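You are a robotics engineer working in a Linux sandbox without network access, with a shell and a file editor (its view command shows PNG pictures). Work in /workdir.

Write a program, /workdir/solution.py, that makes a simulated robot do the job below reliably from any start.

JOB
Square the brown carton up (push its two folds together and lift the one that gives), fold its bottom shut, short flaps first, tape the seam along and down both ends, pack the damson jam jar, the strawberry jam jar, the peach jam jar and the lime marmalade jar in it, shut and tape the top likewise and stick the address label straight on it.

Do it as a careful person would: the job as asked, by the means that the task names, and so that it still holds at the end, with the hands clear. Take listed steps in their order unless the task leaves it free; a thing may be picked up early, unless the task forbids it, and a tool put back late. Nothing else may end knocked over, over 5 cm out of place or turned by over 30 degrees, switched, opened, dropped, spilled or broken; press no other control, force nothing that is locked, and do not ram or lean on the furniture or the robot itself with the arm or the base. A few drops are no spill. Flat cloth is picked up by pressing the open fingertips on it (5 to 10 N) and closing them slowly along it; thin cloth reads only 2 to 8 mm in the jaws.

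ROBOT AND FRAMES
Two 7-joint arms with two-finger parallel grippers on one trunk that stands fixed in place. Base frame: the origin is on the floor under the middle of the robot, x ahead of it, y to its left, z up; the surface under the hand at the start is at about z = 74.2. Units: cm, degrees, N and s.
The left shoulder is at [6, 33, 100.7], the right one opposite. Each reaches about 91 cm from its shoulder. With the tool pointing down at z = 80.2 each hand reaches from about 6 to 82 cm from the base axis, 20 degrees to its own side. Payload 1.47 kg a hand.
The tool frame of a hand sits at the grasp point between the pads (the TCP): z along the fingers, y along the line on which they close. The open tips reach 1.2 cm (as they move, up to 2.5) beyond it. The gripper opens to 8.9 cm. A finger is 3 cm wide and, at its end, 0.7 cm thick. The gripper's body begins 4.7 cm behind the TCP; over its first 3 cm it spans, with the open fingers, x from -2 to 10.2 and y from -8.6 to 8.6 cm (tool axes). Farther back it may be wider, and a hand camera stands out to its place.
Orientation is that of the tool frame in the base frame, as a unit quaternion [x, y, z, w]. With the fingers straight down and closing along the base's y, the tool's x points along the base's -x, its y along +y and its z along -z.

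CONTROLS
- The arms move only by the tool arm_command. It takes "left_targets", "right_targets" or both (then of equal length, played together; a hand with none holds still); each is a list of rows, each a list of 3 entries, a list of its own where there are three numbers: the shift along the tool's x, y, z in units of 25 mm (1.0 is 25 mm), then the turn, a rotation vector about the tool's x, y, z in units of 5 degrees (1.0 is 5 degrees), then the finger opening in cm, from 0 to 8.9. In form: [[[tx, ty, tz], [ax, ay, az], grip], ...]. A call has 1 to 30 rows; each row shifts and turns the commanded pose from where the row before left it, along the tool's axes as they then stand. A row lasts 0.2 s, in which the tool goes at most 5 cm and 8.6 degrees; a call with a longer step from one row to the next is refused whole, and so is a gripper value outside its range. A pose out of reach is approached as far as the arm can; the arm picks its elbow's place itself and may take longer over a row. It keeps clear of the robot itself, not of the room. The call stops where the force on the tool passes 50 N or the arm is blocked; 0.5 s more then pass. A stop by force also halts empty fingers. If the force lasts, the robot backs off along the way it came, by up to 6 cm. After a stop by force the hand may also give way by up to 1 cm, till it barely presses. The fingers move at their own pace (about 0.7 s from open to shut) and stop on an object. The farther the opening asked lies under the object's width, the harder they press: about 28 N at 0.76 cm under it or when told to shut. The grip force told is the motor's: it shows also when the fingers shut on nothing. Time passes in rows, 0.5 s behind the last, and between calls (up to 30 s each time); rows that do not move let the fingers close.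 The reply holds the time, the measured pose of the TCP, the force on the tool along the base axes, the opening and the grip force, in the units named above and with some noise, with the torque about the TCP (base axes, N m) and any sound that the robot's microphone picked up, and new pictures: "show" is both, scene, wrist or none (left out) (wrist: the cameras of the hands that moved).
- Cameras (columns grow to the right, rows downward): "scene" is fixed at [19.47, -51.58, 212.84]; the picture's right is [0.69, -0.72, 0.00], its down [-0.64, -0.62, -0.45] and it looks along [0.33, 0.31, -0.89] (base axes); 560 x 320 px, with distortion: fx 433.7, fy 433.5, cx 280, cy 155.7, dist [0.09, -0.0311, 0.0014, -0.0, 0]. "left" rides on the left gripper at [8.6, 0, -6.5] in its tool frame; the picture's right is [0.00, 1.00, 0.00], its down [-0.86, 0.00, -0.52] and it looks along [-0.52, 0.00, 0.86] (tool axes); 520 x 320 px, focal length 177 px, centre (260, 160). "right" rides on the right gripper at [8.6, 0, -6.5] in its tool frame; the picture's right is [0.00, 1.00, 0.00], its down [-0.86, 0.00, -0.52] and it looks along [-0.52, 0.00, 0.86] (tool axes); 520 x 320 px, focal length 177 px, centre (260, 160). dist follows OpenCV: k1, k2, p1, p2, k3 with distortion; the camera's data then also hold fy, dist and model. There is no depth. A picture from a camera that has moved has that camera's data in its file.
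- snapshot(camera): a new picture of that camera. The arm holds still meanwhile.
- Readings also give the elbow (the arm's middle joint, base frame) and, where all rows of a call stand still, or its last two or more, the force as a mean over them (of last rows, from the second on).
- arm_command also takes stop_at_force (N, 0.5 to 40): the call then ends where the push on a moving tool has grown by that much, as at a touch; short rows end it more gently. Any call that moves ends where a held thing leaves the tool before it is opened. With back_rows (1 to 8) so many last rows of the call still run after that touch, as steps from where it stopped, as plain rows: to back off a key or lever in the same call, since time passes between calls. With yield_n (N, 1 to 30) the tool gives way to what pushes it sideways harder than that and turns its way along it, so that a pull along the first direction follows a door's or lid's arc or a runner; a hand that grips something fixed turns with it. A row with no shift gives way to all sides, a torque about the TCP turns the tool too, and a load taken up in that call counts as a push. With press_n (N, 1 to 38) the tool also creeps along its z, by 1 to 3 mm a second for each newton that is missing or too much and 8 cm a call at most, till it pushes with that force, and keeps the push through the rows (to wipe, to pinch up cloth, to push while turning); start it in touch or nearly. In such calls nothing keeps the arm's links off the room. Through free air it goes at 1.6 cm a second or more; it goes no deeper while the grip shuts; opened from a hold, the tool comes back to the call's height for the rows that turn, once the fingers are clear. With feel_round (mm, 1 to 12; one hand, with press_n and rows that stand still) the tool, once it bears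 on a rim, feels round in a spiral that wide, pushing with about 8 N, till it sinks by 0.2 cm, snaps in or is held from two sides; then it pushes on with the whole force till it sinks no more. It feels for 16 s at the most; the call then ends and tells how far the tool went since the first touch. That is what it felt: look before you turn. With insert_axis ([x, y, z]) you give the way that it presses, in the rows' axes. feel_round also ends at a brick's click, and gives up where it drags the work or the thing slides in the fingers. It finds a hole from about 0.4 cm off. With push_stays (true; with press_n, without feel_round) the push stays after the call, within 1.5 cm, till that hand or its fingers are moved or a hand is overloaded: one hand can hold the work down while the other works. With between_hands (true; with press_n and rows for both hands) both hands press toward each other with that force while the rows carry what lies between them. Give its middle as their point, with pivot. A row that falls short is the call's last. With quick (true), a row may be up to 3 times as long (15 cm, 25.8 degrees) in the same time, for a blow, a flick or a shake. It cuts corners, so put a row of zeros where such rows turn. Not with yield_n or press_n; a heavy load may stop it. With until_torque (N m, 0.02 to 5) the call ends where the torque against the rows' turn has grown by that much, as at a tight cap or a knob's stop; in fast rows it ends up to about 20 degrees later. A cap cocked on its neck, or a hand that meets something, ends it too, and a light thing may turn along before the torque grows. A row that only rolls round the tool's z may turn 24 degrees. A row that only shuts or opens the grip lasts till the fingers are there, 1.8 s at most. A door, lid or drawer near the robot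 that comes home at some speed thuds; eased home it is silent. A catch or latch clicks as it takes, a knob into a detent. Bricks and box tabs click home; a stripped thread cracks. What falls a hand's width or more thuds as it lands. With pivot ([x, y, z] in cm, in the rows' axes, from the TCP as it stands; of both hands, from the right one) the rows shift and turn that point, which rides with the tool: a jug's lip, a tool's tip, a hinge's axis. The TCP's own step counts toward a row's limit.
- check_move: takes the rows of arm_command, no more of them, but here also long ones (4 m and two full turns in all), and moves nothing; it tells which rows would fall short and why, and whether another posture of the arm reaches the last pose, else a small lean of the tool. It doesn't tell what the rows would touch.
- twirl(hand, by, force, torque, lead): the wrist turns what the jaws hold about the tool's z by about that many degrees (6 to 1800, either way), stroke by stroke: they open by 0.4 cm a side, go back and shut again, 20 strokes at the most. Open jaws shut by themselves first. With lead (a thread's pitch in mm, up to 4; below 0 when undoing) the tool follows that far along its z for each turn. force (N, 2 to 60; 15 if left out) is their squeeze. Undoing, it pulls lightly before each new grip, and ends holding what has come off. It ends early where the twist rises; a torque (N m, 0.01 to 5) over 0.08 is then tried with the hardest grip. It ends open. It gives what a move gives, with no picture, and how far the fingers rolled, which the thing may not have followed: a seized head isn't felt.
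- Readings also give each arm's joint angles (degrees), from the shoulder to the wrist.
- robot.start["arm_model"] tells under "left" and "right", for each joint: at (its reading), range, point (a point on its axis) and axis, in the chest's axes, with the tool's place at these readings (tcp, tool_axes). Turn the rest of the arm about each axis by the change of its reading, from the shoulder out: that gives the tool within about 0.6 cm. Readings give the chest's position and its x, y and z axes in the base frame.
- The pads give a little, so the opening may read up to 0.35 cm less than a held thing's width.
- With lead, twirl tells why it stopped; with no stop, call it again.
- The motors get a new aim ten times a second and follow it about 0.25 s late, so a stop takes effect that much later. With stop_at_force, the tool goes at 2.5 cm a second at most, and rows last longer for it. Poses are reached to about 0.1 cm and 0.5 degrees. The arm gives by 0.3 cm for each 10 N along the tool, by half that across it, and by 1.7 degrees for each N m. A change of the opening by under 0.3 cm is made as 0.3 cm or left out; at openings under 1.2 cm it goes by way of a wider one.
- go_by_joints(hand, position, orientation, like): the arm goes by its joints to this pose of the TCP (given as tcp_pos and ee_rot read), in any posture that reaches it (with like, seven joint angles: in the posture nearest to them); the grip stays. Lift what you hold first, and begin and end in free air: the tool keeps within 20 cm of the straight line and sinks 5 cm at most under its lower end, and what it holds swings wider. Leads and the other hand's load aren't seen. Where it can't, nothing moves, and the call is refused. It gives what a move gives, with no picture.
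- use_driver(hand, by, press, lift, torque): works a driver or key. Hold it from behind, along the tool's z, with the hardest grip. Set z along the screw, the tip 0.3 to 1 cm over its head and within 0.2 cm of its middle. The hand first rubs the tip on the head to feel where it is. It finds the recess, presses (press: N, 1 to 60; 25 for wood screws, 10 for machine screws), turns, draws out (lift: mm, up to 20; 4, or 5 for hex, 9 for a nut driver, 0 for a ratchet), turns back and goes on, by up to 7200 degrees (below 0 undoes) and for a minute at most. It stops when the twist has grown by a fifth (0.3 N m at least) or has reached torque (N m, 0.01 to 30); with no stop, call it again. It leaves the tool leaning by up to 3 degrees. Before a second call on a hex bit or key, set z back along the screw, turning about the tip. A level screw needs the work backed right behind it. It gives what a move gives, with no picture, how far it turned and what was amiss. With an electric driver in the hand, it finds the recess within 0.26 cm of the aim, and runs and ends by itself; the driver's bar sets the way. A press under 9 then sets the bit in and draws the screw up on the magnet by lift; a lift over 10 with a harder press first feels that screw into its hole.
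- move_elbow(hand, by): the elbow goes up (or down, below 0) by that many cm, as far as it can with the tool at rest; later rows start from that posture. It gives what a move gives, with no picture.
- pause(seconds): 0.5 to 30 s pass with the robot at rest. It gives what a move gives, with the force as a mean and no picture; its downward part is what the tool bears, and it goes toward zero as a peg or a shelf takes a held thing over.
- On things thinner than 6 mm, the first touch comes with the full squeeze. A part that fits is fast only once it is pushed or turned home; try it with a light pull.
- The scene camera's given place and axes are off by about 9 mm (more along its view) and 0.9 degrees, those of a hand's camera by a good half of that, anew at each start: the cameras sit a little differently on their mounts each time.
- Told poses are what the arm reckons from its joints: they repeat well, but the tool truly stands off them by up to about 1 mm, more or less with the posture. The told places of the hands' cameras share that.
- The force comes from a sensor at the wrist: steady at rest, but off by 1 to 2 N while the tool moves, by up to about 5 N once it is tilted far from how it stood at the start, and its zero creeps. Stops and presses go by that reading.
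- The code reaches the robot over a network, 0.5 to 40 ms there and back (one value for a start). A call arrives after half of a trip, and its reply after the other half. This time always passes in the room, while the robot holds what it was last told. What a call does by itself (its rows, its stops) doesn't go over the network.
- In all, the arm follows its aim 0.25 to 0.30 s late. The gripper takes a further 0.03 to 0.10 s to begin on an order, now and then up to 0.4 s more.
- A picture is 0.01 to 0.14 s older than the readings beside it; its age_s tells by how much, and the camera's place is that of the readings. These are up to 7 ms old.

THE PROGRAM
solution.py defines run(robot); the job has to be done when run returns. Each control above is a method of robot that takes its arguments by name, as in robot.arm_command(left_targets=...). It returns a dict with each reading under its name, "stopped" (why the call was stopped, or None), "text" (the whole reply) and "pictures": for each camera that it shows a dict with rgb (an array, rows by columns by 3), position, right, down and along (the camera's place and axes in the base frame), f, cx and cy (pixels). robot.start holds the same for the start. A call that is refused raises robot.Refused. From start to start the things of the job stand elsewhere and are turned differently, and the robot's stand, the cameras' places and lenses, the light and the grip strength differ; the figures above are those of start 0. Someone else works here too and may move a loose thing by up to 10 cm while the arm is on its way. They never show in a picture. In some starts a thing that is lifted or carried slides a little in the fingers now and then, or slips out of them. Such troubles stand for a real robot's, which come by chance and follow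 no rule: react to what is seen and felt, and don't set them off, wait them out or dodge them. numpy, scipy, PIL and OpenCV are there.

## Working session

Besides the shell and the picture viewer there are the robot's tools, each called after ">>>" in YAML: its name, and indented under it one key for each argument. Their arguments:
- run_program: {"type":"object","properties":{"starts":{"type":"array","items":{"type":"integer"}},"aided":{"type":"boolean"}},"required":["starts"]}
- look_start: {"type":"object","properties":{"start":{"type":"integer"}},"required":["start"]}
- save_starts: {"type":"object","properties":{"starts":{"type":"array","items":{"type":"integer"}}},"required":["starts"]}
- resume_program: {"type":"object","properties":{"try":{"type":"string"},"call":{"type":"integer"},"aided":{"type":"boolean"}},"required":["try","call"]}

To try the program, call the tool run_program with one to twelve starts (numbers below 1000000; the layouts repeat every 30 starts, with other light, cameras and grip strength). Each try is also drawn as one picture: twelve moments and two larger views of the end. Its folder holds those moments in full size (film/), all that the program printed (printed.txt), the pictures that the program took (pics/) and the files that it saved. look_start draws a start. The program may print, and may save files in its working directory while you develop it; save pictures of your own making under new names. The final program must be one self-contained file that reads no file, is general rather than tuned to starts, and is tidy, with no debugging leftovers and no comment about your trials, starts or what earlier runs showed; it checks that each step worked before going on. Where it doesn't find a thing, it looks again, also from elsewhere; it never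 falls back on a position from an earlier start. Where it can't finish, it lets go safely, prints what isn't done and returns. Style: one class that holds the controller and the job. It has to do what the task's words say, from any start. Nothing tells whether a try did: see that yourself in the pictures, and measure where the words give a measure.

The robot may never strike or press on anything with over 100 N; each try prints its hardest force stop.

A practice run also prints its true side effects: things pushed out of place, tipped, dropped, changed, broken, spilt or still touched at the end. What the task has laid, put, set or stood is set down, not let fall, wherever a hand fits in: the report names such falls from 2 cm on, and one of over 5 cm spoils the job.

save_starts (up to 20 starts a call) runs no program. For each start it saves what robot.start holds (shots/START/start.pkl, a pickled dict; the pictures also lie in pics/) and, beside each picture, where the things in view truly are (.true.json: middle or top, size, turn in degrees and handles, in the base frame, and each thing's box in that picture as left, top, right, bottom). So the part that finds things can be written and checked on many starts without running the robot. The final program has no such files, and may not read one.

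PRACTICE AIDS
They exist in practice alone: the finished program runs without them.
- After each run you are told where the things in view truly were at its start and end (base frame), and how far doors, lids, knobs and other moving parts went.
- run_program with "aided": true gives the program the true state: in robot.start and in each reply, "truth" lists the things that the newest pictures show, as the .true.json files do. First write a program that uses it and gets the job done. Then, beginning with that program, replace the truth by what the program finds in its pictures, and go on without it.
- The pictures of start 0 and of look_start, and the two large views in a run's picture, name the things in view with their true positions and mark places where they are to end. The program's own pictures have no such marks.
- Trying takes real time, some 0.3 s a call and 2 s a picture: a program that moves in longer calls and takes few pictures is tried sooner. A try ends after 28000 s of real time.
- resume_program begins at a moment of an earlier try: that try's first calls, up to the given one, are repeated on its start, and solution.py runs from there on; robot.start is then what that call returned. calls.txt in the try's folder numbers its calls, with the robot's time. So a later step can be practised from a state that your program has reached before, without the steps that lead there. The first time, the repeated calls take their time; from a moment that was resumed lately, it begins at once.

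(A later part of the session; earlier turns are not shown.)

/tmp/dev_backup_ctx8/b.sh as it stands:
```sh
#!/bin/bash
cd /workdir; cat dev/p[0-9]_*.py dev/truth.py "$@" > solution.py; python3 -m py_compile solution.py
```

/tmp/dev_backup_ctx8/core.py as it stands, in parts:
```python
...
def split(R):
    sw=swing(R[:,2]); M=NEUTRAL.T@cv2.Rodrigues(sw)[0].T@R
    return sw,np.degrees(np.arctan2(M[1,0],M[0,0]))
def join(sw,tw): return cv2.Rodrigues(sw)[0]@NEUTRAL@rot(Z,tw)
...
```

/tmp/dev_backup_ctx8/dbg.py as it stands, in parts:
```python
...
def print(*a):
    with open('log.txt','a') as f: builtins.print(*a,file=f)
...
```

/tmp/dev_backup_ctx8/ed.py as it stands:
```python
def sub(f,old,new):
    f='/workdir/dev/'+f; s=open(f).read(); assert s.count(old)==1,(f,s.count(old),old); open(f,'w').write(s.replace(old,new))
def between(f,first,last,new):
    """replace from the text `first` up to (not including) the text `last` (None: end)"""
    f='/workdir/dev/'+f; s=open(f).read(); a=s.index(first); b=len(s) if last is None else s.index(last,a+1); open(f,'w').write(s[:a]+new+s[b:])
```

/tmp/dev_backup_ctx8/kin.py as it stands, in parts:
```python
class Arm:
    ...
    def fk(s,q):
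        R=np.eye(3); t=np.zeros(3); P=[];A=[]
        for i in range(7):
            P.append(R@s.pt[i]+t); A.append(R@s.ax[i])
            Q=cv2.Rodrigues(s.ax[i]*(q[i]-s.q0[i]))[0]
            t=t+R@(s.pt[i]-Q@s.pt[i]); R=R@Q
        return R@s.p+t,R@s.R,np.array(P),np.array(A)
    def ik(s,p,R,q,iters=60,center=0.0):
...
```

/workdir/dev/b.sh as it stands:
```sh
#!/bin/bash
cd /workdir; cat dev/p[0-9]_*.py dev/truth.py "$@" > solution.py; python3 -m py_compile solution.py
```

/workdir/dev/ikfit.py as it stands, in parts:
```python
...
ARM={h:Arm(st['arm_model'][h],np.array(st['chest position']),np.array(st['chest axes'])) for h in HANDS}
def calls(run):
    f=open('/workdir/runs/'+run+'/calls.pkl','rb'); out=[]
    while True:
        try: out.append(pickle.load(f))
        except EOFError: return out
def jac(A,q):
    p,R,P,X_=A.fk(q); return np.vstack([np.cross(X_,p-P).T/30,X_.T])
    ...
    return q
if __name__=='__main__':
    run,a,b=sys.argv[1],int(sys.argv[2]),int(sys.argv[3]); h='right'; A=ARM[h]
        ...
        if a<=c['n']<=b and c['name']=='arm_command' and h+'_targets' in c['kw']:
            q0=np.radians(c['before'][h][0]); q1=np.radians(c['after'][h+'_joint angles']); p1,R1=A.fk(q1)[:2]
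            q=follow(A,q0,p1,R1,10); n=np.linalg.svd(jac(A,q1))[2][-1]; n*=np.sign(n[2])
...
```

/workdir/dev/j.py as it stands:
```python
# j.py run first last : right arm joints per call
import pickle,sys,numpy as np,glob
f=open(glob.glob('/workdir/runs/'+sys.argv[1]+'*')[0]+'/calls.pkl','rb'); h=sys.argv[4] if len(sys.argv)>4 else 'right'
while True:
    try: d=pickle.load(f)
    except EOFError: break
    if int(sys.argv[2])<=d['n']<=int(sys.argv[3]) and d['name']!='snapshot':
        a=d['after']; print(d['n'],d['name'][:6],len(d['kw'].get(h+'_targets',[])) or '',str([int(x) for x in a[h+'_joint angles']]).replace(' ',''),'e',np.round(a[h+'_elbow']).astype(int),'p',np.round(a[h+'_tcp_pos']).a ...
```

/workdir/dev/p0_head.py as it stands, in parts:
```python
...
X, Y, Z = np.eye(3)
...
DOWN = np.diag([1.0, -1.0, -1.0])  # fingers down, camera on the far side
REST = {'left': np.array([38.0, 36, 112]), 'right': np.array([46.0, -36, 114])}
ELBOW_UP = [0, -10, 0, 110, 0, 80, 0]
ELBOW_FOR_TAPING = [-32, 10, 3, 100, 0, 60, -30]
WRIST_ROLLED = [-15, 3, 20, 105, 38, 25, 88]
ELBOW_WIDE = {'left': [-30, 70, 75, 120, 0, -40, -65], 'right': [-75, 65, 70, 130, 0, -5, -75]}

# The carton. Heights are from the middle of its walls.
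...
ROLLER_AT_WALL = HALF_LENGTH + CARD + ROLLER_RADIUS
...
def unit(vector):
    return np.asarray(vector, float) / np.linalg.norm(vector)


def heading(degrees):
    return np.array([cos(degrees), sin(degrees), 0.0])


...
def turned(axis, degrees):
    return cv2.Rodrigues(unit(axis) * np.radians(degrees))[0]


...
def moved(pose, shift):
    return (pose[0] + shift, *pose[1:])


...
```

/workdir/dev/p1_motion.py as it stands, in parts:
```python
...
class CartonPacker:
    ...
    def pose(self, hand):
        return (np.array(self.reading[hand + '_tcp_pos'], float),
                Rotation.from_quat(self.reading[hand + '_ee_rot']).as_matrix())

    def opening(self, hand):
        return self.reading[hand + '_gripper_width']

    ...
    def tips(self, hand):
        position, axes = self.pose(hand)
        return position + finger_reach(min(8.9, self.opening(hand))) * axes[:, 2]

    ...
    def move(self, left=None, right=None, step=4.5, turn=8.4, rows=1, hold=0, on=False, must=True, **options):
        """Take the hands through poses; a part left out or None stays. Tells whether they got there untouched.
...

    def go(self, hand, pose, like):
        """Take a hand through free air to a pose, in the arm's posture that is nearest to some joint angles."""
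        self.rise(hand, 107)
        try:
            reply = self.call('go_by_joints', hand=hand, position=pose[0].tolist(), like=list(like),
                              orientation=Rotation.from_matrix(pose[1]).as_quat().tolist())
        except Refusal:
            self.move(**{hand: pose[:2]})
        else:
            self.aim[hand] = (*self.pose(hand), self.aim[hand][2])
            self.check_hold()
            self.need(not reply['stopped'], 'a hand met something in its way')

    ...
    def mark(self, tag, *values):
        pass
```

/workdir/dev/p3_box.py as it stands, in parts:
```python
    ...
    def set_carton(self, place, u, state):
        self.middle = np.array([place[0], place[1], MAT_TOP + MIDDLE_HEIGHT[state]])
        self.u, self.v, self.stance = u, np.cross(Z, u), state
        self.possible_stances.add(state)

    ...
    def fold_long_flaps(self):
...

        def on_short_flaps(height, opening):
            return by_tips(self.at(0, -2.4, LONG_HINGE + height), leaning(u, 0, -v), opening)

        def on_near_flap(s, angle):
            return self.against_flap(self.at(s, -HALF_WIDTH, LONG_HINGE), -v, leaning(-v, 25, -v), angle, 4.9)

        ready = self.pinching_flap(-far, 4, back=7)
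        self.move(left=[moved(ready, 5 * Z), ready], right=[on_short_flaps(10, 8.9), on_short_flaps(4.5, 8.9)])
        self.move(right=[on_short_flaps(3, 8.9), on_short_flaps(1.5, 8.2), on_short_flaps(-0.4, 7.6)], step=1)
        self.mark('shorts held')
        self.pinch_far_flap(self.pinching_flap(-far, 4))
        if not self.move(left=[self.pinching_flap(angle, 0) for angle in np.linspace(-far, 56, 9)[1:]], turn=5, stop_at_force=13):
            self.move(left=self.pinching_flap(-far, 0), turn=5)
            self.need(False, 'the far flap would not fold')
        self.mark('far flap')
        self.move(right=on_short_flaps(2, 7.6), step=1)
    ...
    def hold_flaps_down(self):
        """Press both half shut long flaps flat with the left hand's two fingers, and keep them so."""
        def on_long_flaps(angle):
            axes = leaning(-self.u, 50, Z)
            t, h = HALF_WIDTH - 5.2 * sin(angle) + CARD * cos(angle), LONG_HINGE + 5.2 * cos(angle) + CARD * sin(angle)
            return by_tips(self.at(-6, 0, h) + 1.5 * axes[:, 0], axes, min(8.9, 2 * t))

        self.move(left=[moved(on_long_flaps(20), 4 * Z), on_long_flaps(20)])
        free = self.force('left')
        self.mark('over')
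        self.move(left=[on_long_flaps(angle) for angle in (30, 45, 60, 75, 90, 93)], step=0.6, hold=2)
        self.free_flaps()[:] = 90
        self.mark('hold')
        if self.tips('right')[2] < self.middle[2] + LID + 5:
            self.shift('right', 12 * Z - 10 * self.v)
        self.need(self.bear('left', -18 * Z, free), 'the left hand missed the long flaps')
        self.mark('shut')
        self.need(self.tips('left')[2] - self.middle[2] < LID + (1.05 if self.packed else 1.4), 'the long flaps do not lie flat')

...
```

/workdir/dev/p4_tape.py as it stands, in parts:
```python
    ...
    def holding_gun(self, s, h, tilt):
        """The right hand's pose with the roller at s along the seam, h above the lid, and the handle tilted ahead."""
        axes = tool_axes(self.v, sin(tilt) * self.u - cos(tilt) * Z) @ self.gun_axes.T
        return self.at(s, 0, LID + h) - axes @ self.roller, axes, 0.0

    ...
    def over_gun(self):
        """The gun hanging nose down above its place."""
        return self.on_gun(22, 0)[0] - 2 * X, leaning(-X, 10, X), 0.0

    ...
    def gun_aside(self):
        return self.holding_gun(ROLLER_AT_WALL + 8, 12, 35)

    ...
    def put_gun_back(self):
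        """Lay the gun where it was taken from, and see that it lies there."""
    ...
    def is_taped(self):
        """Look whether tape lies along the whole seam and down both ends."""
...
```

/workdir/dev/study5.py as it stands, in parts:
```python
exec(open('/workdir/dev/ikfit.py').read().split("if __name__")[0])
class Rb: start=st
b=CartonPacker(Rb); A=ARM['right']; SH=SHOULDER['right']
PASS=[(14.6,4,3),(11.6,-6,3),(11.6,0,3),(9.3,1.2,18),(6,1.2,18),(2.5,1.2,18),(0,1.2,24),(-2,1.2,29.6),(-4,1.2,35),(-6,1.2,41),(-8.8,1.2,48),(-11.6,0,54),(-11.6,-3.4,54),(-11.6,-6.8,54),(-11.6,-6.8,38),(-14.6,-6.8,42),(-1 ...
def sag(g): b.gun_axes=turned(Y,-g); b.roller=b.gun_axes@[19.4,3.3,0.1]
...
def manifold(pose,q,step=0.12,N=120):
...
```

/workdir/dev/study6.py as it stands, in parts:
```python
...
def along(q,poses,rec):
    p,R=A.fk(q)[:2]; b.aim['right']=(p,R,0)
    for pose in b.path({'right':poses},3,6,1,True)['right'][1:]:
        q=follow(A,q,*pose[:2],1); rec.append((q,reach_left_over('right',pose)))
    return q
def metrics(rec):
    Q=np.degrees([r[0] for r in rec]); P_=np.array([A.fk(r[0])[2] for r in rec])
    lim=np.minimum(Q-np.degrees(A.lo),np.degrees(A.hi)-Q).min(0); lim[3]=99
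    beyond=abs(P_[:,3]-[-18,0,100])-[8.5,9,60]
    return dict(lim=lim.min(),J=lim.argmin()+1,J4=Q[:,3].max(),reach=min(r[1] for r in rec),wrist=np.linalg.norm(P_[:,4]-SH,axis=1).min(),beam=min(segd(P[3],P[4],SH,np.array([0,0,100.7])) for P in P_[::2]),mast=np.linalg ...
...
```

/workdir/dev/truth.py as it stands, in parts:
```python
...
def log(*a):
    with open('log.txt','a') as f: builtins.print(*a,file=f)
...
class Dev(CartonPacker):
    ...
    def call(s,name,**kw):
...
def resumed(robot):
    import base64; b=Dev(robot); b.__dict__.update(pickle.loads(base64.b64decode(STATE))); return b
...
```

```bash
cd /workdir && cat > dev/goj.py <<'E'
exec(open('/workdir/dev/ikfit.py').read().split("if __name__")[0])
def nearest(A,pose,like):
    q,e=A.ik(*pose[:2],np.radians(like),iters=200)
    for k in range(25):
        n=np.linalg.svd(jac(A,q))[2][-1]; q,e=A.ik(*pose[:2],q+0.5*n*(n@(np.radians(like)-q)))
    return q
def dev(A,q0,q1):
    P=np.array([A.fk(q0+(q1-q0)*f)[0] for f in np.linspace(0,1,21)]); a,b=P[0],P[-1]
    t=np.clip((P-a)@(b-a)/max(1e-6,(b-a)@(b-a)),0,1); return np.linalg.norm(P-a-t[:,None]*(b-a),axis=1).max(), min(a[2],b[2])-P[:,2].min()
def js(q): return str(np.degrees(q).round().astype(int).tolist()).replace(' ','')
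if __name__=='__main__':
  rows=[]
  for R in sorted(glob.glob('/workdir/runs/06[78]*')):
    run=R.split('/')[-1]; C=calls(run); 
    for c in C:
        if c['name']=='go_by_joints':
            h=c['kw']['hand']; A=ARM[h]; q0=np.radians(c['before'][h][0]); q1=np.radians(c['after'][h+'_joint angles'])
            d,s=dev(A,q0,q1); rows.append((d,s,run,c['n'],h,js(q0),js(q1),c['kw']['like']))
  rows.sort(key=lambda r:-r[0]); print(len(rows))
  for r in rows[:8]: print('%.0f %.1f'%r[:2],*r[2:])
  rows.sort(key=lambda r:-r[1])
  for r in rows[:8]: print('%.0f %.1f'%r[:2],*r[2:])
  A=ARM['right']
  for q0,q1 in (([39,-14,18,122,121,-38,30],[-15,3,20,105,38,25,88]),([12,-11,41,116,126,-34,24],[-15,3,20,105,38,25,88]),([-82,18,144,110,114,-52,20],[-15,3,20,105,38,25,88])):
    print(dev(A,np.radians(q0),np.radians(q1)))
E
python3 dev/goj.py; python3 dev/j.py 068_start46 557 566 right | cut -c1-200;  python3 dev/j.py 068_start52 255 261 | cut -c1-200; python3 dev/j.py 068_start48 532 540 right | cut -c1-200
```

```text
687
54 0.0 068_start53 494 right [130,-52,-100,53,125,-95,-175] [-3,-13,-1,102,0,91,-4] [0, -10, 0, 110, 0, 80, 0]
41 0.0 068_start41 227 left [14,85,121,30,98,-58,-141] [-8,-30,2,119,1,90,-6] [0, -10, 0, 110, 0, 80, 0]
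31 0.0 067_start40 534 left [-144,-33,132,90,-92,-75,151] [-8,-29,2,119,1,90,-6] [0, -10, 0, 110, 0, 80, 0]
29 0.0 067_start46 321 left [15,25,0,87,-112,-42,167] [-8,-29,2,119,1,90,-6] [0, -10, 0, 110, 0, 80, 0]
28 27.5 068_start53 255 right [3,-48,27,150,-2,42,26] [-124,72,110,138,7,37,-58] [-75, 65, 70, 130, 0, -5, -75]
27 26.5 068_start53 62 right [7,-42,18,149,-11,37,30] [-115,69,106,131,6,32,-59] [-75, 65, 70, 130, 0, -5, -75]
27 26.3 067_start44 265 right [1,-46,28,151,-2,36,27] [-116,70,108,134,7,34,-58] [-75, 65, 70, 130, 0, -5, -75]
27 26.0 067_start40 247 right [1,-48,34,152,-1,31,34] [-112,68,109,137,6,27,-56] [-75, 65, 70, 130, 0, -5, -75]
28 27.5 068_start53 255 right [3,-48,27,150,-2,42,26] [-124,72,110,138,7,37,-58] [-75, 65, 70, 130, 0, -5, -75]
27 26.5 068_start53 62 right [7,-42,18,149,-11,37,30] [-115,69,106,131,6,32,-59] [-75, 65, 70, 130, 0, -5, -75]
27 26.3 067_start44 265 right [1,-46,28,151,-2,36,27] [-116,70,108,134,7,34,-58] [-75, 65, 70, 130, 0, -5, -75]
26 26.1 068_start47 264 right [0,-44,11,147,-1,48,10] [-125,72,106,125,6,51,-62] [-75, 65, 70, 130, 0, -5, -75]
27 26.0 067_start40 247 right [1,-48,34,152,-1,31,34] [-112,68,109,137,6,27,-56] [-75, 65, 70, 130, 0, -5, -75]
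26 25.9 068_start51 252 right [0,-45,26,150,-2,35,26] [-115,69,107,132,7,34,-59] [-75, 65, 70, 130, 0, -5, -75]
26 25.8 067_start47 252 right [0,-45,12,148,0,46,9] [-123,72,105,124,6,51,-62] [-75, 65, 70, 130, 0, -5, -75]
26 25.7 068_start51 57 right [10,-39,15,149,-16,34,33] [-108,68,104,127,7,32,-59] [-75, 65, 70, 130, 0, -5, -75]
(np.float64(10.344494261880655), np.float64(0.0))
(np.float64(9.96238828695696), np.float64(0.0))
(np.float64(9.106674043837073), np.float64(0.0))
557 arm_co 7 [36,4,30,152,67,-49,102] e [ 10 -27 130] p [42 -4 94] F [ 0  1 -4] 
558 arm_co 11 [39,-14,18,122,121,-38,30] e [  3 -33 130] p [ 44  -6 113] F [ 0  1 -4] 
560 arm_co  [39,-14,18,122,120,-38,30] e [  3 -33 130] p [ 44  -6 113] F [-1  1 -4] 
561 arm_co  [39,-14,18,122,120,-38,30] e [  3 -33 130] p [ 44  -6 113] F [-1  1 -4] 
562 go_by_  [39,-14,18,122,120,-38,30] e [  3 -33 130] p [ 44  -6 113] F [ 0  1 -4] 
564 arm_co 8 [128,-29,-103,78,148,-37,-40] e [ 20 -42 125] p [ 68 -29 114] F [ 0  1 -4] 
565 arm_co 28 [143,-65,-79,31,100,-93,-144] e [ 30 -45 114] p [ 63 -51 104] F [ 0  0 -5] 
566 arm_co 9 [143,-66,-78,29,98,-94,-147] e [ 30 -44 113] p [ 63 -52 103] F [-1 -1 -5] 
255 arm_co 2 [-71,36,64,82,16,89,-10] e [ 17 -50 123] p [ 58 -40 107] F [ 0  0 -1] 
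256 go_by_  [-4,-13,0,102,0,91,-4] e [  4 -33 130] p [ 46 -36 114] F [ 0  0 -1] 
257 arm_co 6 [-9,-30,25,160,-5,7,21] e [ -4 -29 128] p [ 48 -23  98] F [0 0 0] 
260 arm_co  [-8,-30,25,160,-5,7,21] e [ -4 -29 128] p [ 48 -23  98] F [0 0 0] 
261 arm_co 3 [-2,-37,17,150,-2,25,15] e [ -8 -31 127] p [ 48 -23 107] F [0 0 0] 
532 arm_co 11 [-21,-52,51,143,34,23,131] e [-12 -22 121] p [ 46 -10 113] F [-1  0 -5] 
534 arm_co  [-21,-52,51,143,34,23,131] e [-12 -22 121] p [ 46 -10 113] F [-1  0 -5] 
535 arm_co  [-21,-52,51,143,34,23,131] e [-12 -22 121] p [ 46 -10 113] F [-1  0 -5] 
536 go_by_  [-21,-52,51,143,34,23,131] e [-12 -22 121] p [ 46 -10 113] F [-2  0 -4] 
537 go_by_  [-30,-2,29,114,29,18,99] e [ 10 -32 130] p [ 69 -34 114] F [-1  0 -4] 
538 arm_co 28 [-45,29,15,75,-2,66,-31] e [ 20 -45 124] p [ 61 -68  99] F [-1  0 -4] 
539 arm_co 5 [-69,46,40,107,28,5,-76] e [ 18 -54 118] p [ 63 -68  80] F [-2  0 -5] 
540 arm_co 6 [-71,52,43,106,27,0,-80] e [ 17 -56 116] p [ 63 -68  77] F [-1 -1 -2] 
```

```bash
cd /workdir && cat dev/study5.py | head -30; cat dev/study7.py | head -40; for R in runs/06[78]*; do echo -n "${R:5}: "; grep -B12 -E "^[0-9]+ at gun" $R/log.txt | grep "carton fit" | awk '{gsub(/[][]/," "); for(i=1;i<=NF;i++) if($i=="upright"||$i=="flaps"){x=$(i+1);y=$(i+2);a=$(i+3); printf "%s d%.0f rel%.0f; ",$i,sqrt((x-6)^2+(y+33)^2),a-atan2(y+33,x-6)*57.3}}' | cut -c1-150; echo; done
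```

```text
exec(open('/workdir/dev/ikfit.py').read().split("if __name__")[0])
class Rb: start=st
b=CartonPacker(Rb); A=ARM['right']; SH=SHOULDER['right']
PASS=[(14.6,4,3),(11.6,-6,3),(11.6,0,3),(9.3,1.2,18),(6,1.2,18),(2.5,1.2,18),(0,1.2,24),(-2,1.2,29.6),(-4,1.2,35),(-6,1.2,41),(-8.8,1.2,48),(-11.6,0,54),(-11.6,-3.4,54),(-11.6,-6.8,54),(-11.6,-6.8,38),(-14.6,-6.8,42),(-14.6,4,42),(-11.6,12,42)]
def sag(g): b.gun_axes=turned(Y,-g); b.roller=b.gun_axes@[19.4,3.3,0.1]
def segd(a,b_,c,d):
    s=np.linspace(0,1,15)[:,None]; P=a+(b_-a)*s; Q=c+(d-c)*s; return np.linalg.norm(P[:,None]-Q[None],axis=2).min()
def manifold(pose,q,step=0.12,N=120):
    q,e=A.ik(*pose[:2],q,iters=200)
    if e>0.01: return []
    out=[q]
    for sgn in (1,-1):
        qq=q.copy(); n0=None
        for k in range(N):
            n=np.linalg.svd(jac(A,qq))[2][-1]
            n=n*(sgn*np.sign(n[2]) if n0 is None else np.sign(n@n0)); n0=n
            qq,e=A.ik(*pose[:2],qq+step*n)
            if e>0.003 or (qq<=A.lo+0.02).any() or (qq>=A.hi-0.02).any(): break
            out.append(qq.copy())
    return out
def simulate(q,show=False,PASS=PASS):
    Q=[];P_=[]
    for s,h,t in PASS:
        pose=b.holding_gun(s,h,t); q=follow(A,q,*pose[:2],4); Q.append(np.degrees(q)); P_.append(A.fk(q)[2])
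        if show: print('   ',(s,h,t),Q[-1].round(),P_[-1][3].round(),P_[-1][4].round())
    Q=np.array(Q); P_=np.array(P_)
    lim=np.minimum(Q-np.degrees(A.lo),np.degrees(A.hi)-Q).min(0)
    wrist=np.linalg.norm(P_[:,4]-SH,axis=1).min()
    beam=min(segd(P[3],P[4],SH,np.array([0,0,100.7])) for P in P_)
    beyond=abs(P_[:,3]-[-18,0,100])-[8.5,9,60]; mast=np.linalg.norm(np.maximum(beyond,0),axis=1).min()
exec(open('/workdir/dev/study6.py').read().split("if __name__=='__main__':\n    sag(45)")[0])
A=ARM['left']; SH=SHOULDER['left']
def alongL(q,poses,rec):
    p,R=A.fk(q)[:2]; b.aim['left']=(p,R,0)
    for pose in b.path({'left':poses},3,6,1,True)['left'][1:]:
        q=follow(A,q,*pose[:2],1); rec.append((q,np.linalg.norm(A.fk(q)[0]-pose[0])))
    return q
def seq(far):
    def on_long(angle):
        axes = leaning(-b.u, 50, Z)
        t, h = HALF_WIDTH - 5.2 * sin(angle) + CARD * cos(angle), LONG_HINGE + 5.2 * cos(angle) + CARD * sin(angle)
        return by_tips(b.at(-6, 0, h) + 1.5 * axes[:, 0], axes, min(8.9, 2 * t))
    ready=b.pinching_flap(-far,4,back=7); an=b.anchoring()
    return [moved(ready,5*Z)],[ready,b.pinching_flap(-far,4)]+[b.pinching_flap(a,0) for a in (0,28,56,30)]+[b.pinching_flap(30,2.5,back=6)],[moved(on_long(20),4*Z),on_long(20),on_long(60),on_long(93)],[moved(on_long(93),2.5*Z-1.5*b.u),moved(an,3*Z-5*b.u),an],[moved(an,4*Z),moved(an,10*Z-9*b.u+8*b.v)]
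if __name__=='__main__':
  for k in (0,1,6,20):
    layout(k); place_,u=b.working_place()
    for stance,far in (('on flaps',0),('upright',28)):
        b.set_carton(place_,turned(Z,3*(stance!='upright'))@u,stance); S=seq(far)
        print(k,stance,'dl %.0f'%np.linalg.norm((b.middle-SH)[:2]))
        M=manifold(S[0][0],np.radians([30,10,10,133,0,-24,-2]),step=0.25,N=14); M=sorted(M,key=lambda q:q[2])
        for q0 in M[::3]:
            rec=[]; q=q0; out=[]
            for part in S[1:]: q=alongL(q,part,rec); out.append(js(q))
            Q=np.degrees([r[0] for r in rec]); lim=np.minimum(Q-np.degrees(A.lo),np.degrees(A.hi)-Q).min(0)
            print('   ',js(q0),'->',out[1],out[2],'J4min %d err %.2f lim %d'%(Q[:,3].min(),max(r[1] for r in rec),lim[[0,1,2,4,5,6]].min()))
067_start39: flaps d55 rel-53; upright d57 rel-61; 

067_start40: flaps d57 rel-49; upright d58 rel-58; 

067_start41: flaps d58 rel-53; 

067_start44: flaps d57 rel-52; upright d58 rel-56; 

067_start46: flaps d57 rel-51; flaps d57 rel-51; flaps d57 rel-42; flaps d57 rel-41; flaps d57 rel-41; flaps d57 rel-41; flaps d57 rel-41; upright d54 rel-58; upri

067_start47: flaps d57 rel-52; upright d59 rel-72; 

068_start39: flaps d56 rel-52; 

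068_start41: flaps d58 rel-52; 

068_start46: flaps d58 rel-51; upright d56 rel-56; 

068_start47: flaps d58 rel-51; upright d57 rel-53; 

068_start48: flaps d56 rel-52; upright d55 rel-55; 

068_start51: flaps d57 rel-51; upright d56 rel-55; 

068_start52: flaps d60 rel-50; upright d59 rel-56; 

068_start53: flaps d57 rel-51; upright d56 rel-54; 
```

```bash
cd /workdir && cat > dev/study9.py <<'E'
exec(open('/workdir/dev/study6.py').read().split("if __name__=='__main__':\n    sag(45)")[0])
def swivel(q):
    P=A.fk(q)[2]; w=unit(P[5]-SH); e=P[3]-SH; e-=w*(e@w); up=unit(Z-w*(Z@w)); return np.degrees(np.arctan2(e@np.cross(up,w),e@up))
if __name__=='__main__':
  for bear in (8,20):
   for g in (44,49):
    sag(g)
    for rel in (-62,-57,-52):
        b.set_carton(SH+57*heading(bear),heading(bear+rel),'upright')
        q0=nearest(b.holding_gun(*PASS[0]),[-20+bear,15,15,90,35,45,100]); M=sorted(manifold(b.holding_gun(*PASS[0]),q0,step=0.12,N=8),key=swivel)
        out=[]
        for q in M[::2]:
            rec=[]; q2=along(q,[b.holding_gun(*p) for p in PASS[1:]],rec); m=metrics(rec)
            out.append('%3d:%s%d/%d/%d'%(swivel(q),'F' if q2[5]<0 else 'n',abs(np.degrees(q2[5])),m['lim'],m['beam']))
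        print(bear,g,rel,' '.join(out))
  for run in ('068_start46','068_start47','068_start48','068_start52','068_start53','067_start40'):
    C=calls(run); L=[l for l in open('/workdir/runs/'+run+'/log.txt') if 'gun in hand' in l]; n=int(L[-1].split()[0])
    q=np.radians([c for c in C if c['n']==n][0]['after']['right_joint angles']); print(run,js(q),'%.0f'%swivel(q),L[-1].strip())
E
python3 dev/study9.py
```

```text
8 44 -62 -15:F56/38/6 -11:n26/49/6  -8:n23/39/7  -5:n19/29/6  -2:n17/19/6   0:n15/10/7   2:n14/3/7   6:n13/-4/7   9:n13/-11/7
8 44 -57 -19:F35/44/3 -15:F34/38/4 -10:F39/24/17  -7:F35/11/19  -3:F35/44/10   0:n21/41/9   3:n16/33/9   7:n14/24/8  11:n12/17/8
8 44 -52 -23:n21/36/1 -18:F31/29/3 -13:F30/23/5  -9:F29/16/6  -4:F28/11/7   0:F40/34/14   3:F36/31/15   7:F33/25/15  12:F83/11/16
8 49 -62 -16:n29/30/4 -12:n26/20/5  -8:n23/9/6  -5:n22/-1/7  -2:n21/-12/8   0:n22/-23/9   3:n23/-36/10   7:n26/-55/12  10:n28/-79/21
8 49 -57 -20:n31/50/6 -15:n27/42/7 -10:n24/30/7  -6:n21/19/7  -3:n19/9/7   0:n18/0/7   4:n18/-9/8   8:n18/-20/8  12:n20/-32/9
8 49 -52 -24:n31/42/2 -18:F75/19/10 -13:F37/38/10  -8:n25/42/9  -4:n21/32/8   0:n18/23/8   4:n16/14/8   9:n16/5/8  14:n15/-3/8
20 44 -62 -15:F56/38/3 -11:n26/49/4  -8:n23/39/4  -5:n19/29/4  -2:n17/19/4   0:n15/10/4   2:n14/3/5   6:n13/-4/5   9:n13/-11/5
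20 44 -57 -19:F35/44/1 -15:F34/38/2 -10:F39/24/13  -7:F35/11/13  -3:F35/44/7   0:n21/41/6   3:n16/33/5   7:n14/24/5  11:n12/17/5
20 44 -52 -23:n21/36/0 -18:F31/29/1 -13:F30/23/3  -9:F29/16/4  -4:F28/11/5   0:F40/34/10   3:F36/31/11   7:F33/25/11  12:F85/9/11
20 49 -62 -16:n29/30/2 -12:n26/20/3  -8:n23/9/4  -5:n22/-1/5  -2:n21/-12/6   0:n22/-23/7   3:n23/-36/9   7:n26/-56/11  10:n28/-79/19
20 49 -57 -20:n31/50/4 -15:n27/42/4 -10:n24/30/4  -6:n21/19/4  -3:n19/9/5   0:n18/0/5   4:n18/-10/6   8:n18/-20/7  12:n20/-32/7
20 49 -52 -24:n31/42/0 -18:F74/20/7 -13:F37/38/6  -8:n25/42/6  -4:n21/32/5   0:n18/23/5   4:n16/14/5   9:n16/5/5  14:n15/-3/6Traceback (most recent call last):
  File "/workdir/dev/study9.py", line 18, in <module>
    q=np.radians([c for c in C if c['n']==n][0]['after']['right_joint angles']); print(run,js(q),'%.0f'%swivel(q),L[-1].strip())
                 ~~~~~~~~~~~~~~~~~~~~~~~~~~~~~~~~~~~~~~~^^^^^^^^^^^^^^^^^^^^^^
KeyError: 'right_joint angles'
```

```bash
cd /workdir && cat dev/r.sh; cat dev/kin.py; sed -n '486,494p' runs/068_start52/calls.txt; cat > dev/x2.py <<'E'
def run(robot):
    b=resumed(robot); b.strict=False; q0=list(b.reading['right_joint angles']); p0=b.pose('right'); log('at',q0,p0[0])
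    def tryit(name,pose,like):
        kw=dict(like=list(like)) if like is not None else {}
        try:
            r=b.call('go_by_joints',hand='right',position=pose[0].tolist(),orientation=Rotation.from_matrix(pose[1]).as_quat().tolist(),**kw)
        except Refusal: log(name,'refused'); return False
        log(name,'ok',[int(x) for x in b.reading['right_joint angles']],b.reading['clock'],b.opening('right')); return True
    for name,pose,like in (('aside',b.gun_aside(),WRIST_ROLLED),('same',p0,[-21,-52,51,143,34,23,131]),('same2',p0,[0,-20,30,130,40,10,110]),('over',b.over_gun(),ELBOW_FOR_TAPING),
        ('over high',moved(b.over_gun(),12*Z),ELBOW_FOR_TAPING),('rest',(REST['right'],DOWN),ELBOW_UP),('aside free',b.gun_aside(),None),('over free',b.over_gun(),None),
        ('mid',b.holding_gun(0,12,24),[-5,-10,16,121,44,31,98]),('mid high',b.holding_gun(0,20,24),[-5,-10,16,121,44,31,98]),('aside high',b.holding_gun(ROLLER_AT_WALL+8,22,35),WRIST_ROLLED)):
        if tryit(name,pose,like):
            if not tryit('   back',p0,q0): break
E
dev/r.sh 068_start52 492 dev/x2.py
```

```text
#!/bin/bash
# r.sh try call xN.py : build for resume_program with the packer's state after that call
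cd /workdir; python3 - "$1" "$2" > /tmp/state.py <<'P'
import pickle,sys,base64
f=open(f'/workdir/runs/{sys.argv[1]}/states.pkl','rb')
while True:
    n,d=pickle.load(f)
    if n==int(sys.argv[2]): break
print('STATE=%r'%base64.b64encode(pickle.dumps(d)))
P
dev/b.sh /tmp/state.py $3
class Arm:
    def __init__(s,model,chest_p,chest_R):
        s.q0=np.radians(model['at']); s.lo,s.hi=np.radians(model['range']).T
        s.pt=np.array(model['point'])@chest_R+chest_p
        s.ax=np.array([unit(a) for a in model['axis']])@chest_R
        s.p=np.array(model['tcp'])@chest_R+chest_p; s.R=(np.array(model['tool_axes'])@chest_R).T
        u,_,vt=np.linalg.svd(s.R); s.R=u@vt
    def fk(s,q):
        R=np.eye(3); t=np.zeros(3); P=[];A=[]
        for i in range(7):
            P.append(R@s.pt[i]+t); A.append(R@s.ax[i])
            Q=cv2.Rodrigues(s.ax[i]*(q[i]-s.q0[i]))[0]
            t=t+R@(s.pt[i]-Q@s.pt[i]); R=R@Q
        return R@s.p+t,R@s.R,np.array(P),np.array(A)
    def ik(s,p,R,q,iters=60,center=0.0):
        q=np.array(q,float)
        for it in range(iters):
            pp,RR,P,A=s.fk(q)
            e=np.r_[(p-pp)/30,cv2.Rodrigues(R@RR.T)[0].ravel()]
            err=np.linalg.norm(e)
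            if err<5e-4 and it>0: break
            J=np.vstack([np.cross(A,pp-P).T/30,A.T])
            Ji=J.T@np.linalg.inv(J@J.T+2e-4*np.eye(6))
            dq=Ji@e
            if center and it==0: dq+=(np.eye(7)-Ji@J)@(center*(np.maximum(0,s.lo+0.45-q)-np.maximum(0,q-s.hi+0.45)))
            m=np.abs(dq).max(); q=np.clip(q+dq*min(1,0.1/max(m,1e-9)),s.lo,s.hi)
        return q,err
486 906.2 s arm_command
487 909.1 s arm_command
488 909.1 s snapshot
489 910.8 s arm_command
490 912.0 s arm_command
491 914.1 s go_by_joints
492 917.7 s arm_command
493 920.9 s arm_command
494 922.6 s arm_command
```

>>> resume_program:
  try: "068_start52"
  call: 491
  aided: true

```text
start 52: the program ran to its end; ended at 907 s after 11 calls; force stops 0; side effects: jp gun is still touched; picture: runs/069_start52/film.png
truly, at the start (base frame, cm): brown carton middle [70.9, -18.2, 74.4], turned -107.0 degrees; damson jam jar middle [60.3, 21.1, 77.1], turned 140.0 degrees; brown carton inside top [67.1, -17.1, 81.5], turned -107.0 degrees; strawberry jam jar middle [60.4, 8.1, 77.1], turned -168.0 degrees; peach jam jar middle [70.6, 21.1, 77.1], turned -137.0 degrees; lime marmalade jar middle [68.1, 4.4, 77.1], turned 112.0 degrees; address label middle [81.0, 8.0, 81.5], turned -90.0 degrees; brown carton back bottom flap middle [59.1, -29.3, 75.3], turned to 0.0 degrees (shut 90.0, open 0.0); brown carton front bottom flap middle [63.1, -15.9, 74.4], turned to 0.0 degrees (shut 90.0, open 0.0); brown carton left bottom flap middle [64.4, -13.1, 75.0], turned to 0.0 degrees (shut 90.0, open 0.0); brown carton right bottom flap middle [58.6, -32.2, 74.6], turned to -0.0 degrees (shut 90.0, open 0.0); brown carton back wall middle [66.8, -31.6, 75.3],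 turned to 178.0 degrees (shut 90.0, open 0.0); brown carton left wall middle [71.8, -15.3, 75.0], turned to 2.0 degrees (shut 90.0, open 0.0)
truly, at the end (base frame, cm): brown carton middle [67.9, -13.9, 78.9], turned -42.0 degrees; damson jam jar middle [61.7, -14.5, 78.0], turned 145.0 degrees; brown carton inside top [63.0, -19.2, 75.0], turned -42.0 degrees; strawberry jam jar middle [68.4, -19.9, 78.0], turned -128.0 degrees; peach jam jar middle [64.7, -24.2, 78.0], turned -125.0 degrees; lime marmalade jar middle [57.4, -18.2, 78.0], turned 127.0 degrees; address label middle [81.0, 8.0, 81.5], turned -90.0 degrees; red tape gun middle [50.5, -8.0, 109.6], turned -42.0 degrees; brown carton left top flap middle [58.3, -14.8, 83.1], turned to 89.9 degrees (shut 90.0, open 0.0); brown carton left wall middle [55.6, -12.4, 78.9], turned to 88.9 degrees (shut 90.0, open 0.0); brown carton front top flap middle [65.4, -16.5, 83.5], turned to 90.2 degrees (shut 90.0, open 0.0); brown carton back top flap middle [60.8, -22.0, 83.5], turned to 90.1 degrees (shut 90.0, open 0.0); brown carton back wall middle [58.4, -24.7, 78.9], turned to 91.1 degrees (shut 90.0, open 0.0); brown carton left bottom flap middle [58.3, -14.8, 74.7], turned to 89.7 degrees (shut 90.0, open 0.0); brown carton right top flap middle [68.0, -23.8, 83.1], turned to 89.9 degrees (shut 90.0, open 0.0); brown carton front bottom flap middle [65.4, -16.5, 74.4], turned to 90.0 degrees (shut 90.0, open 0.0)
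truly, parts that move: brown carton back bottom flap turns from 90 (shut) to 0 (open) degrees: 0 at the start, 0 to 90.3 on the way, 90 at the end; brown carton front bottom flap turns from 90 (shut) to 0 (open) degrees: 0 at the start, -0.3 to 90.3 on the way, 90 at the end; brown carton left bottom flap turns from 90 (shut) to 0 (open) degrees: 0 at the start, 0 to 101.2 on the way, 89.7 at the end; brown carton right bottom flap turns from 90 (shut) to 0 (open) degrees: -0 at the start, -0 to 104.1 on the way, 89.7 at the end; brown carton back wall turns from 90 (shut) to 0 (open) degrees: 178 at the start, 46.1 to 178 on the way, 91.1 at the end; brown carton left wall turns from 90 (shut) to 0 (open) degrees: 2 at the start, 2 to 133.9 on the way, 88.9 at the end; brown carton left top flap turns from 90 (shut) to 0 (open) degrees: 0 at the start, -4.5 to 90 on the way, 89.9 at the end; brown carton front top flap turns from 90 (shut) to 0 (open) degrees: 0 at the start, -62.4 to 90.3 on the way, 90.2 at the end
```

```bash
cd /workdir && cat $(ls -d runs/* | tail -1)/log.txt | cut -c1-200
```

```text
at [11.3, -11.3, 41.4, 116.4, 127.6, -34.6, 23.6] [ 46.59  -4.66 112.65]
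  !! 493 go_by_joints the robot refused a move (it found no way there; nothing moved)
aside refused
  !! 494 go_by_joints the robot refused a move (it found no way there; nothing moved)
same refused
  !! 495 go_by_joints the robot refused a move (it found no way there; nothing moved)
same2 refused
  !! 496 go_by_joints the robot refused a move (it found no way there; nothing moved)
over refused
  !! 497 go_by_joints the robot refused a move (it found no way there; nothing moved)
over high refused
  !! 498 go_by_joints the robot refused a move (it found no way there; nothing moved)
rest refused
  !! 499 go_by_joints the robot refused a move (it found no way there; nothing moved)
aside free refused
  !! 500 go_by_joints the robot refused a move (it found no way there; nothing moved)
over free refused
  !! 501 go_by_joints the robot refused a move (it found no way there; nothing moved)
mid refused
  !! 502 go_by_joints the robot refused a move (it found no way there; nothing moved)
mid high refused
  !! 503 go_by_joints the robot refused a move (it found no way there; nothing moved)
aside high refused
```

```bash
cd /workdir && python3 - <<'E'
exec(open('dev/ed.py').read())
sub('p1_motion.py',"""        except Refusal:
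            self.move(**{hand: pose[:2]})
""","""        except Refusal:
            self.bend_toward(hand, like)
            self.move(**{hand: pose[:2]})
""")
sub('p1_motion.py',"    def go(self, hand, pose, like):",'''    def tool_at(self, hand, angles):
        """Where the tool would be with the arm's joints at these angles."""
        model = self.robot.start['arm_model'][hand]
        position, axes = np.array(model['tcp']), np.transpose(model['tool_axes'])
        for at, point, axis, angle in list(zip(model['at'], model['point'], model['axis'], angles))[::-1]:
            turn = turned(axis, angle - at)
            position, axes = point + turn @ (position - point), turn @ axes
        return position + self.reading['chest position'], axes

    def bend_toward(self, hand, like):
        """Lead the tool along the way that it would go if all joints turned evenly to some angles, but not low."""
        for parts in range(5, 0, -1):
            now = np.array(self.reading[hand + '_joint angles'])
            way = [self.tool_at(hand, angles) for angles in np.linspace(now, now + (like - now) / parts, 4)[1:]]
            self.move(**{hand: [(np.r_[position[:2], max(position[2], 105)], axes) for position, axes in way]}, must=False)

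    def go(self, hand, pose, like):''')
sub('p0_head.py',"WRIST_ROLLED = [-15, 3, 20, 105, 38, 25, 88]\n","WRIST_ROLLED = [-15, 3, 20, 105, 38, 25, 88]\nWRIST_STRAIGHT = {'pinching': [-5, 20, 42, 118, 0, -5, -20], 'pressing': [45, 35, 3, 92, 45, -5, -50]}\n")
sub('p3_box.py',"""        self.move(left=[moved(ready, 5 * Z), ready], right=[""","""        self.go('left', moved(ready, 12 * Z), WRIST_STRAIGHT['pinching'])
        self.move(left=[moved(ready, 5 * Z), ready], right=[""")
sub('p3_box.py',"""        self.move(left=[moved(on_long_flaps(20), 4 * Z), on_long_flaps(20)])
""","""        if np.linalg.norm(self.tips('left') - self.middle) > 30:
            self.go('left', moved(on_long_flaps(20), 12 * Z), WRIST_STRAIGHT['pressing'])
        self.move(left=[moved(on_long_flaps(20), 4 * Z), on_long_flaps(20)])
""")
E
cat > dev/x2.py <<'E'
def run(robot):
    b=resumed(robot); b.strict=False; b.robot.start.setdefault('arm_model',None); log(list(robot.start))
    b.go('right',b.gun_aside(),WRIST_ROLLED); b.mark('aside'); b.put_gun_back(); b.mark('back'); log(b.is_taped())
E
dev/r.sh 068_start52 492 dev/x2.py; for R in runs/06[67]*; do grep -E "^[0-9]+ (shorts held|over|anchored) " $R/log.txt | sed -E 's/^[0-9]+ ([a-z ]+) L\[[^ ]* F[^ ]* w[0-9.]+ (\[[^]]*\]).*/\2/' | tail -n +2 | head -6 | tr '\n' ' '; echo; done | head -12
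```

```text
[27,10,13,134,2,-24,-4] [90,37,-47,99,73,10,-47] [57,40,-30,89,105,43,-35] 
[43,9,0,112,139,2,-138] [34,38,25,72,133,-26,-142] [7,79,83,39,137,-41,-146] [-8,-29,2,119,1,90,-6] [-8,-29,2,119,1,90,-6] [-6,-29,0,119,0,90,-5] 
[63,2,-29,143,-8,-25,11] [77,22,-30,115,35,-4,-18] [-19,52,67,110,24,-8,-2] [-8,-29,2,119,0,90,-6] [-8,-29,2,119,0,90,-6] 
[-12,24,70,126,50,-31,-62] [23,46,52,75,101,-38,-121] [7,82,93,43,122,-42,-137] 
[-4,12,52,134,27,-25,-30] [33,38,31,76,117,-30,-124] [-1,72,77,59,134,-29,-130] 
[-13,18,63,131,35,-26,-42] [28,40,40,76,111,-33,-123] [1,77,84,54,128,-35,-133] [-8,-29,2,119,0,90,-6] [-8,-29,2,119,0,90,-6] 
[-17,20,71,131,45,-30,-51] [23,41,47,80,102,-36,-115] [-4,77,87,63,118,-33,-121] [-7,-29,1,119,0,90,-6] 
[10,28,32,111,-2,-14,-15] [50,41,-3,80,20,8,-19] [22,60,27,58,46,28,-11] 
[0,19,44,125,10,-20,-22] [78,36,-34,93,66,10,-49] [49,47,-21,76,97,44,-30] [-8,-29,2,118,0,90,-6] [-8,-29,2,118,0,90,-6] [-8,-29,2,118,0,90,-6] 
[-3,-3,51,147,34,-28,-24] [20,26,42,102,95,-33,-92] [-27,55,76,118,40,-18,-17] [-8,-29,2,119,1,90,-6] [-7,-29,1,119,0,90,-6] [-5,-29,0,118,0,90,-5] 
[2,19,38,124,6,-19,-20] [70,35,-26,92,58,8,-45] [40,46,-10,75,89,40,-30] [-7,-29,1,119,0,90,-6] [-7,-29,1,119,0,90,-6] [-7,-29,1,119,0,90,-6] 
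[82,0,-43,145,6,-25,-4] [72,18,-28,120,17,-6,-4] [-22,54,64,112,-3,-8,22] [-8,-29,2,118,1,90,-6] [-9,-29,2,119,1,90,-7] [-9,-29,2,119,1,90,-7] 
```

>>> resume_program:
  try: "068_start52"
  call: 491
  aided: true

```text
start 52: the program ran to its end; ended at 958 s after 26 calls; force stops 0; side effects: none; picture: runs/070_start52/film.png
truly, at the start (base frame, cm): brown carton middle [70.9, -18.2, 74.4], turned -107.0 degrees; damson jam jar middle [60.3, 21.1, 77.1], turned 140.0 degrees; brown carton inside top [67.1, -17.1, 81.5], turned -107.0 degrees; strawberry jam jar middle [60.4, 8.1, 77.1], turned -168.0 degrees; peach jam jar middle [70.6, 21.1, 77.1], turned -137.0 degrees; lime marmalade jar middle [68.1, 4.4, 77.1], turned 112.0 degrees; address label middle [81.0, 8.0, 81.5], turned -90.0 degrees; brown carton back bottom flap middle [59.1, -29.3, 75.3], turned to 0.0 degrees (shut 90.0, open 0.0); brown carton front bottom flap middle [63.1, -15.9, 74.4], turned to 0.0 degrees (shut 90.0, open 0.0); brown carton left bottom flap middle [64.4, -13.1, 75.0], turned to 0.0 degrees (shut 90.0, open 0.0); brown carton right bottom flap middle [58.6, -32.2, 74.6], turned to -0.0 degrees (shut 90.0, open 0.0); brown carton back wall middle [66.8, -31.6, 75.3], turned to 178.0 degrees (shut 90.0, open 0.0); brown carton left wall middle [71.8, -15.3, 75.0], turned to 2.0 degrees (shut 90.0, open 0.0)
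truly, at the end (base frame, cm): brown carton middle [67.9, -13.9, 78.9], turned -42.0 degrees; address label middle [81.0, 8.0, 81.5], turned -90.0 degrees; brown carton back top flap middle [60.8, -22.0, 83.5], turned to 90.1 degrees (shut 90.0, open 0.0); brown carton back wall middle [58.4, -24.7, 78.9], turned to 91.1 degrees (shut 90.0, open 0.0); brown carton left top flap middle [58.3, -14.8, 83.1], turned to 89.9 degrees (shut 90.0, open 0.0); brown carton right top flap middle [68.0, -23.8, 83.1], turned to 89.9 degrees (shut 90.0, open 0.0); brown carton front top flap middle [65.4, -16.5, 83.5], turned to 90.2 degrees (shut 90.0, open 0.0); brown carton left wall middle [55.6, -12.4, 78.9], turned to 88.9 degrees (shut 90.0, open 0.0); brown carton right wall middle [70.6, -26.1, 78.9], turned to 88.9 degrees (shut 90.0, open 0.0)
truly, parts that move: brown carton back bottom flap turns from 90 (shut) to 0 (open) degrees: 0 at the start, 0 to 0 on the way, 0 at the end; brown carton front bottom flap turns from 90 (shut) to 0 (open) degrees: 0 at the start, 0 to 0 on the way, 0 at the end; brown carton left bottom flap turns from 90 (shut) to 0 (open) degrees: 0 at the start, 0 to 0 on the way, 0 at the end; brown carton right bottom flap turns from 90 (shut) to 0 (open) degrees: -0 at the start, -0 to -0 on the way, -0 at the end; brown carton back wall turns from 90 (shut) to 0 (open) degrees: 178 at the start, 91.1 to 178 on the way, 91.1 at the end; brown carton left wall turns from 90 (shut) to 0 (open) degrees: 2 at the start, 2 to 88.9 on the way, 88.9 at the end; brown carton left top flap turns from 90 (shut) to 0 (open) degrees: 89.9 at the start, 89.9 to 89.9 on the way, 89.9 at the end; brown carton front top flap turns from 90 (shut) to 0 (open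) degrees: 90.2 at the start, 90.2 to 90.2 on the way, 90.2 at the end
```

```bash
cd /workdir && R=$(ls -d runs/* | tail -1); cat $R/log.txt | cut -c1-300; python3 dev/j.py ${R:5} 493 506 right | cut -c1-120
```

```text
['stopped', 'text', 'clock', 'left_tcp_pos', 'left_ee_rot', 'left_contact_force', 'left_torque', 'left_gripper_width', 'left_finger_force', 'left_joint angles', 'left_elbow', 'right_tcp_pos', 'right_ee_rot', 'right_contact_force', 'right_torque', 'right_gripper_width', 'right_finger_force', 'right_j
  !! 493 go_by_joints the robot refused a move (it found no way there; nothing moved)
499 aside L[-55.7,24.3,30.3] F[0.2,-0.1,-0.5] w0.0 [-8,-29,2,119,0,90,-6] R[12.3,1.5,33.2] F[0.1,0.1,-4.5] w2.2 [11,3,-6,109,41,17,87] roller[19.7,-0.1,12.0]
502 gun down L[-55.7,24.3,30.3] F[0.2,0.3,-0.5] w0.0 [-8,-29,1,119,0,90,-6] R[32.6,-26.2,-3.7] F[-0.0,-0.1,-1.2] w2.2 [-42,44,18,97,69,15,-107]
508 gun fit [ 72.91 -58.48  10.63] 0.85
508 back L[-55.7,24.3,30.3] F[-0.1,-0.1,-0.5] w0.0 [-8,-29,1,119,0,90,-6] R[25.8,-29.3,19.0] F[0.1,-0.0,-0.2] w8.9 [-15,11,-12,107,22,40,-42]
510 carton fit upright [ 63.02 -19.17 -42.68  -0.58  90.    90.    90.  ] 0.97
      true [63.1,-19.2,78.9] -42.4 wall 88.9
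510 tape [0.3  0.3  0.29 0.29 0.28 0.28 0.3 ]
514 tape [0.47 0.47 0.46]
518 tape [0.49 0.46 0.47]
True
494 arm_co 3 [2,-9,40,114,110,-21,36] e [  5 -30 130] p [ 55  -7 118] F [ 0  0 -5] 
495 arm_co 3 [7,-4,26,107,108,-12,31] e [  8 -30 130] p [ 62  -9 121] F [ 0  0 -5] 
496 arm_co 3 [21,-1,3,106,84,0,49] e [ 10 -31 130] p [ 67 -13 123] F [ 0  0 -5] 
497 arm_co 3 [16,0,-1,105,62,12,68] e [ 11 -32 130] p [ 70 -18 122] F [ 0  0 -4] 
498 arm_co 3 [11,3,-7,104,40,25,86] e [ 13 -32 130] p [ 71 -25 116] F [ 0  0 -5] 
499 arm_co 1 [11,3,-6,109,41,17,87] e [ 13 -32 130] p [ 71 -27 114] F [ 0  0 -4] 
500 arm_co 28 [-17,31,-13,72,12,67,-31] e [ 24 -40 123] p [ 66 -61  99] F [ 0  0 -4] 
501 arm_co 7 [-39,41,15,99,64,17,-100] e [ 25 -47 120] p [ 68 -61  80] F [ 0  0 -4] 
502 arm_co 6 [-42,44,18,97,69,15,-107] e [ 25 -48 118] p [ 68 -61  77] F [ 0  0 -1] 
503 arm_co 1 [-41,44,18,97,68,15,-105] e [ 25 -48 118] p [ 68 -61  77] F [0 0 0] 
504 arm_co 8 [-16,32,-14,72,13,68,-32] e [ 25 -40 123] p [ 66 -61  99] F [ 0  0 -2] 
505 arm_co 2 [-18,34,-14,55,13,82,-30] e [ 25 -41 122] p [ 66 -61 107] F [0 0 0] 
506 go_by_  [-4,-13,0,102,0,90,-4] e [  4 -33 130] p [ 46 -36 114] F [0 0 0] 
```

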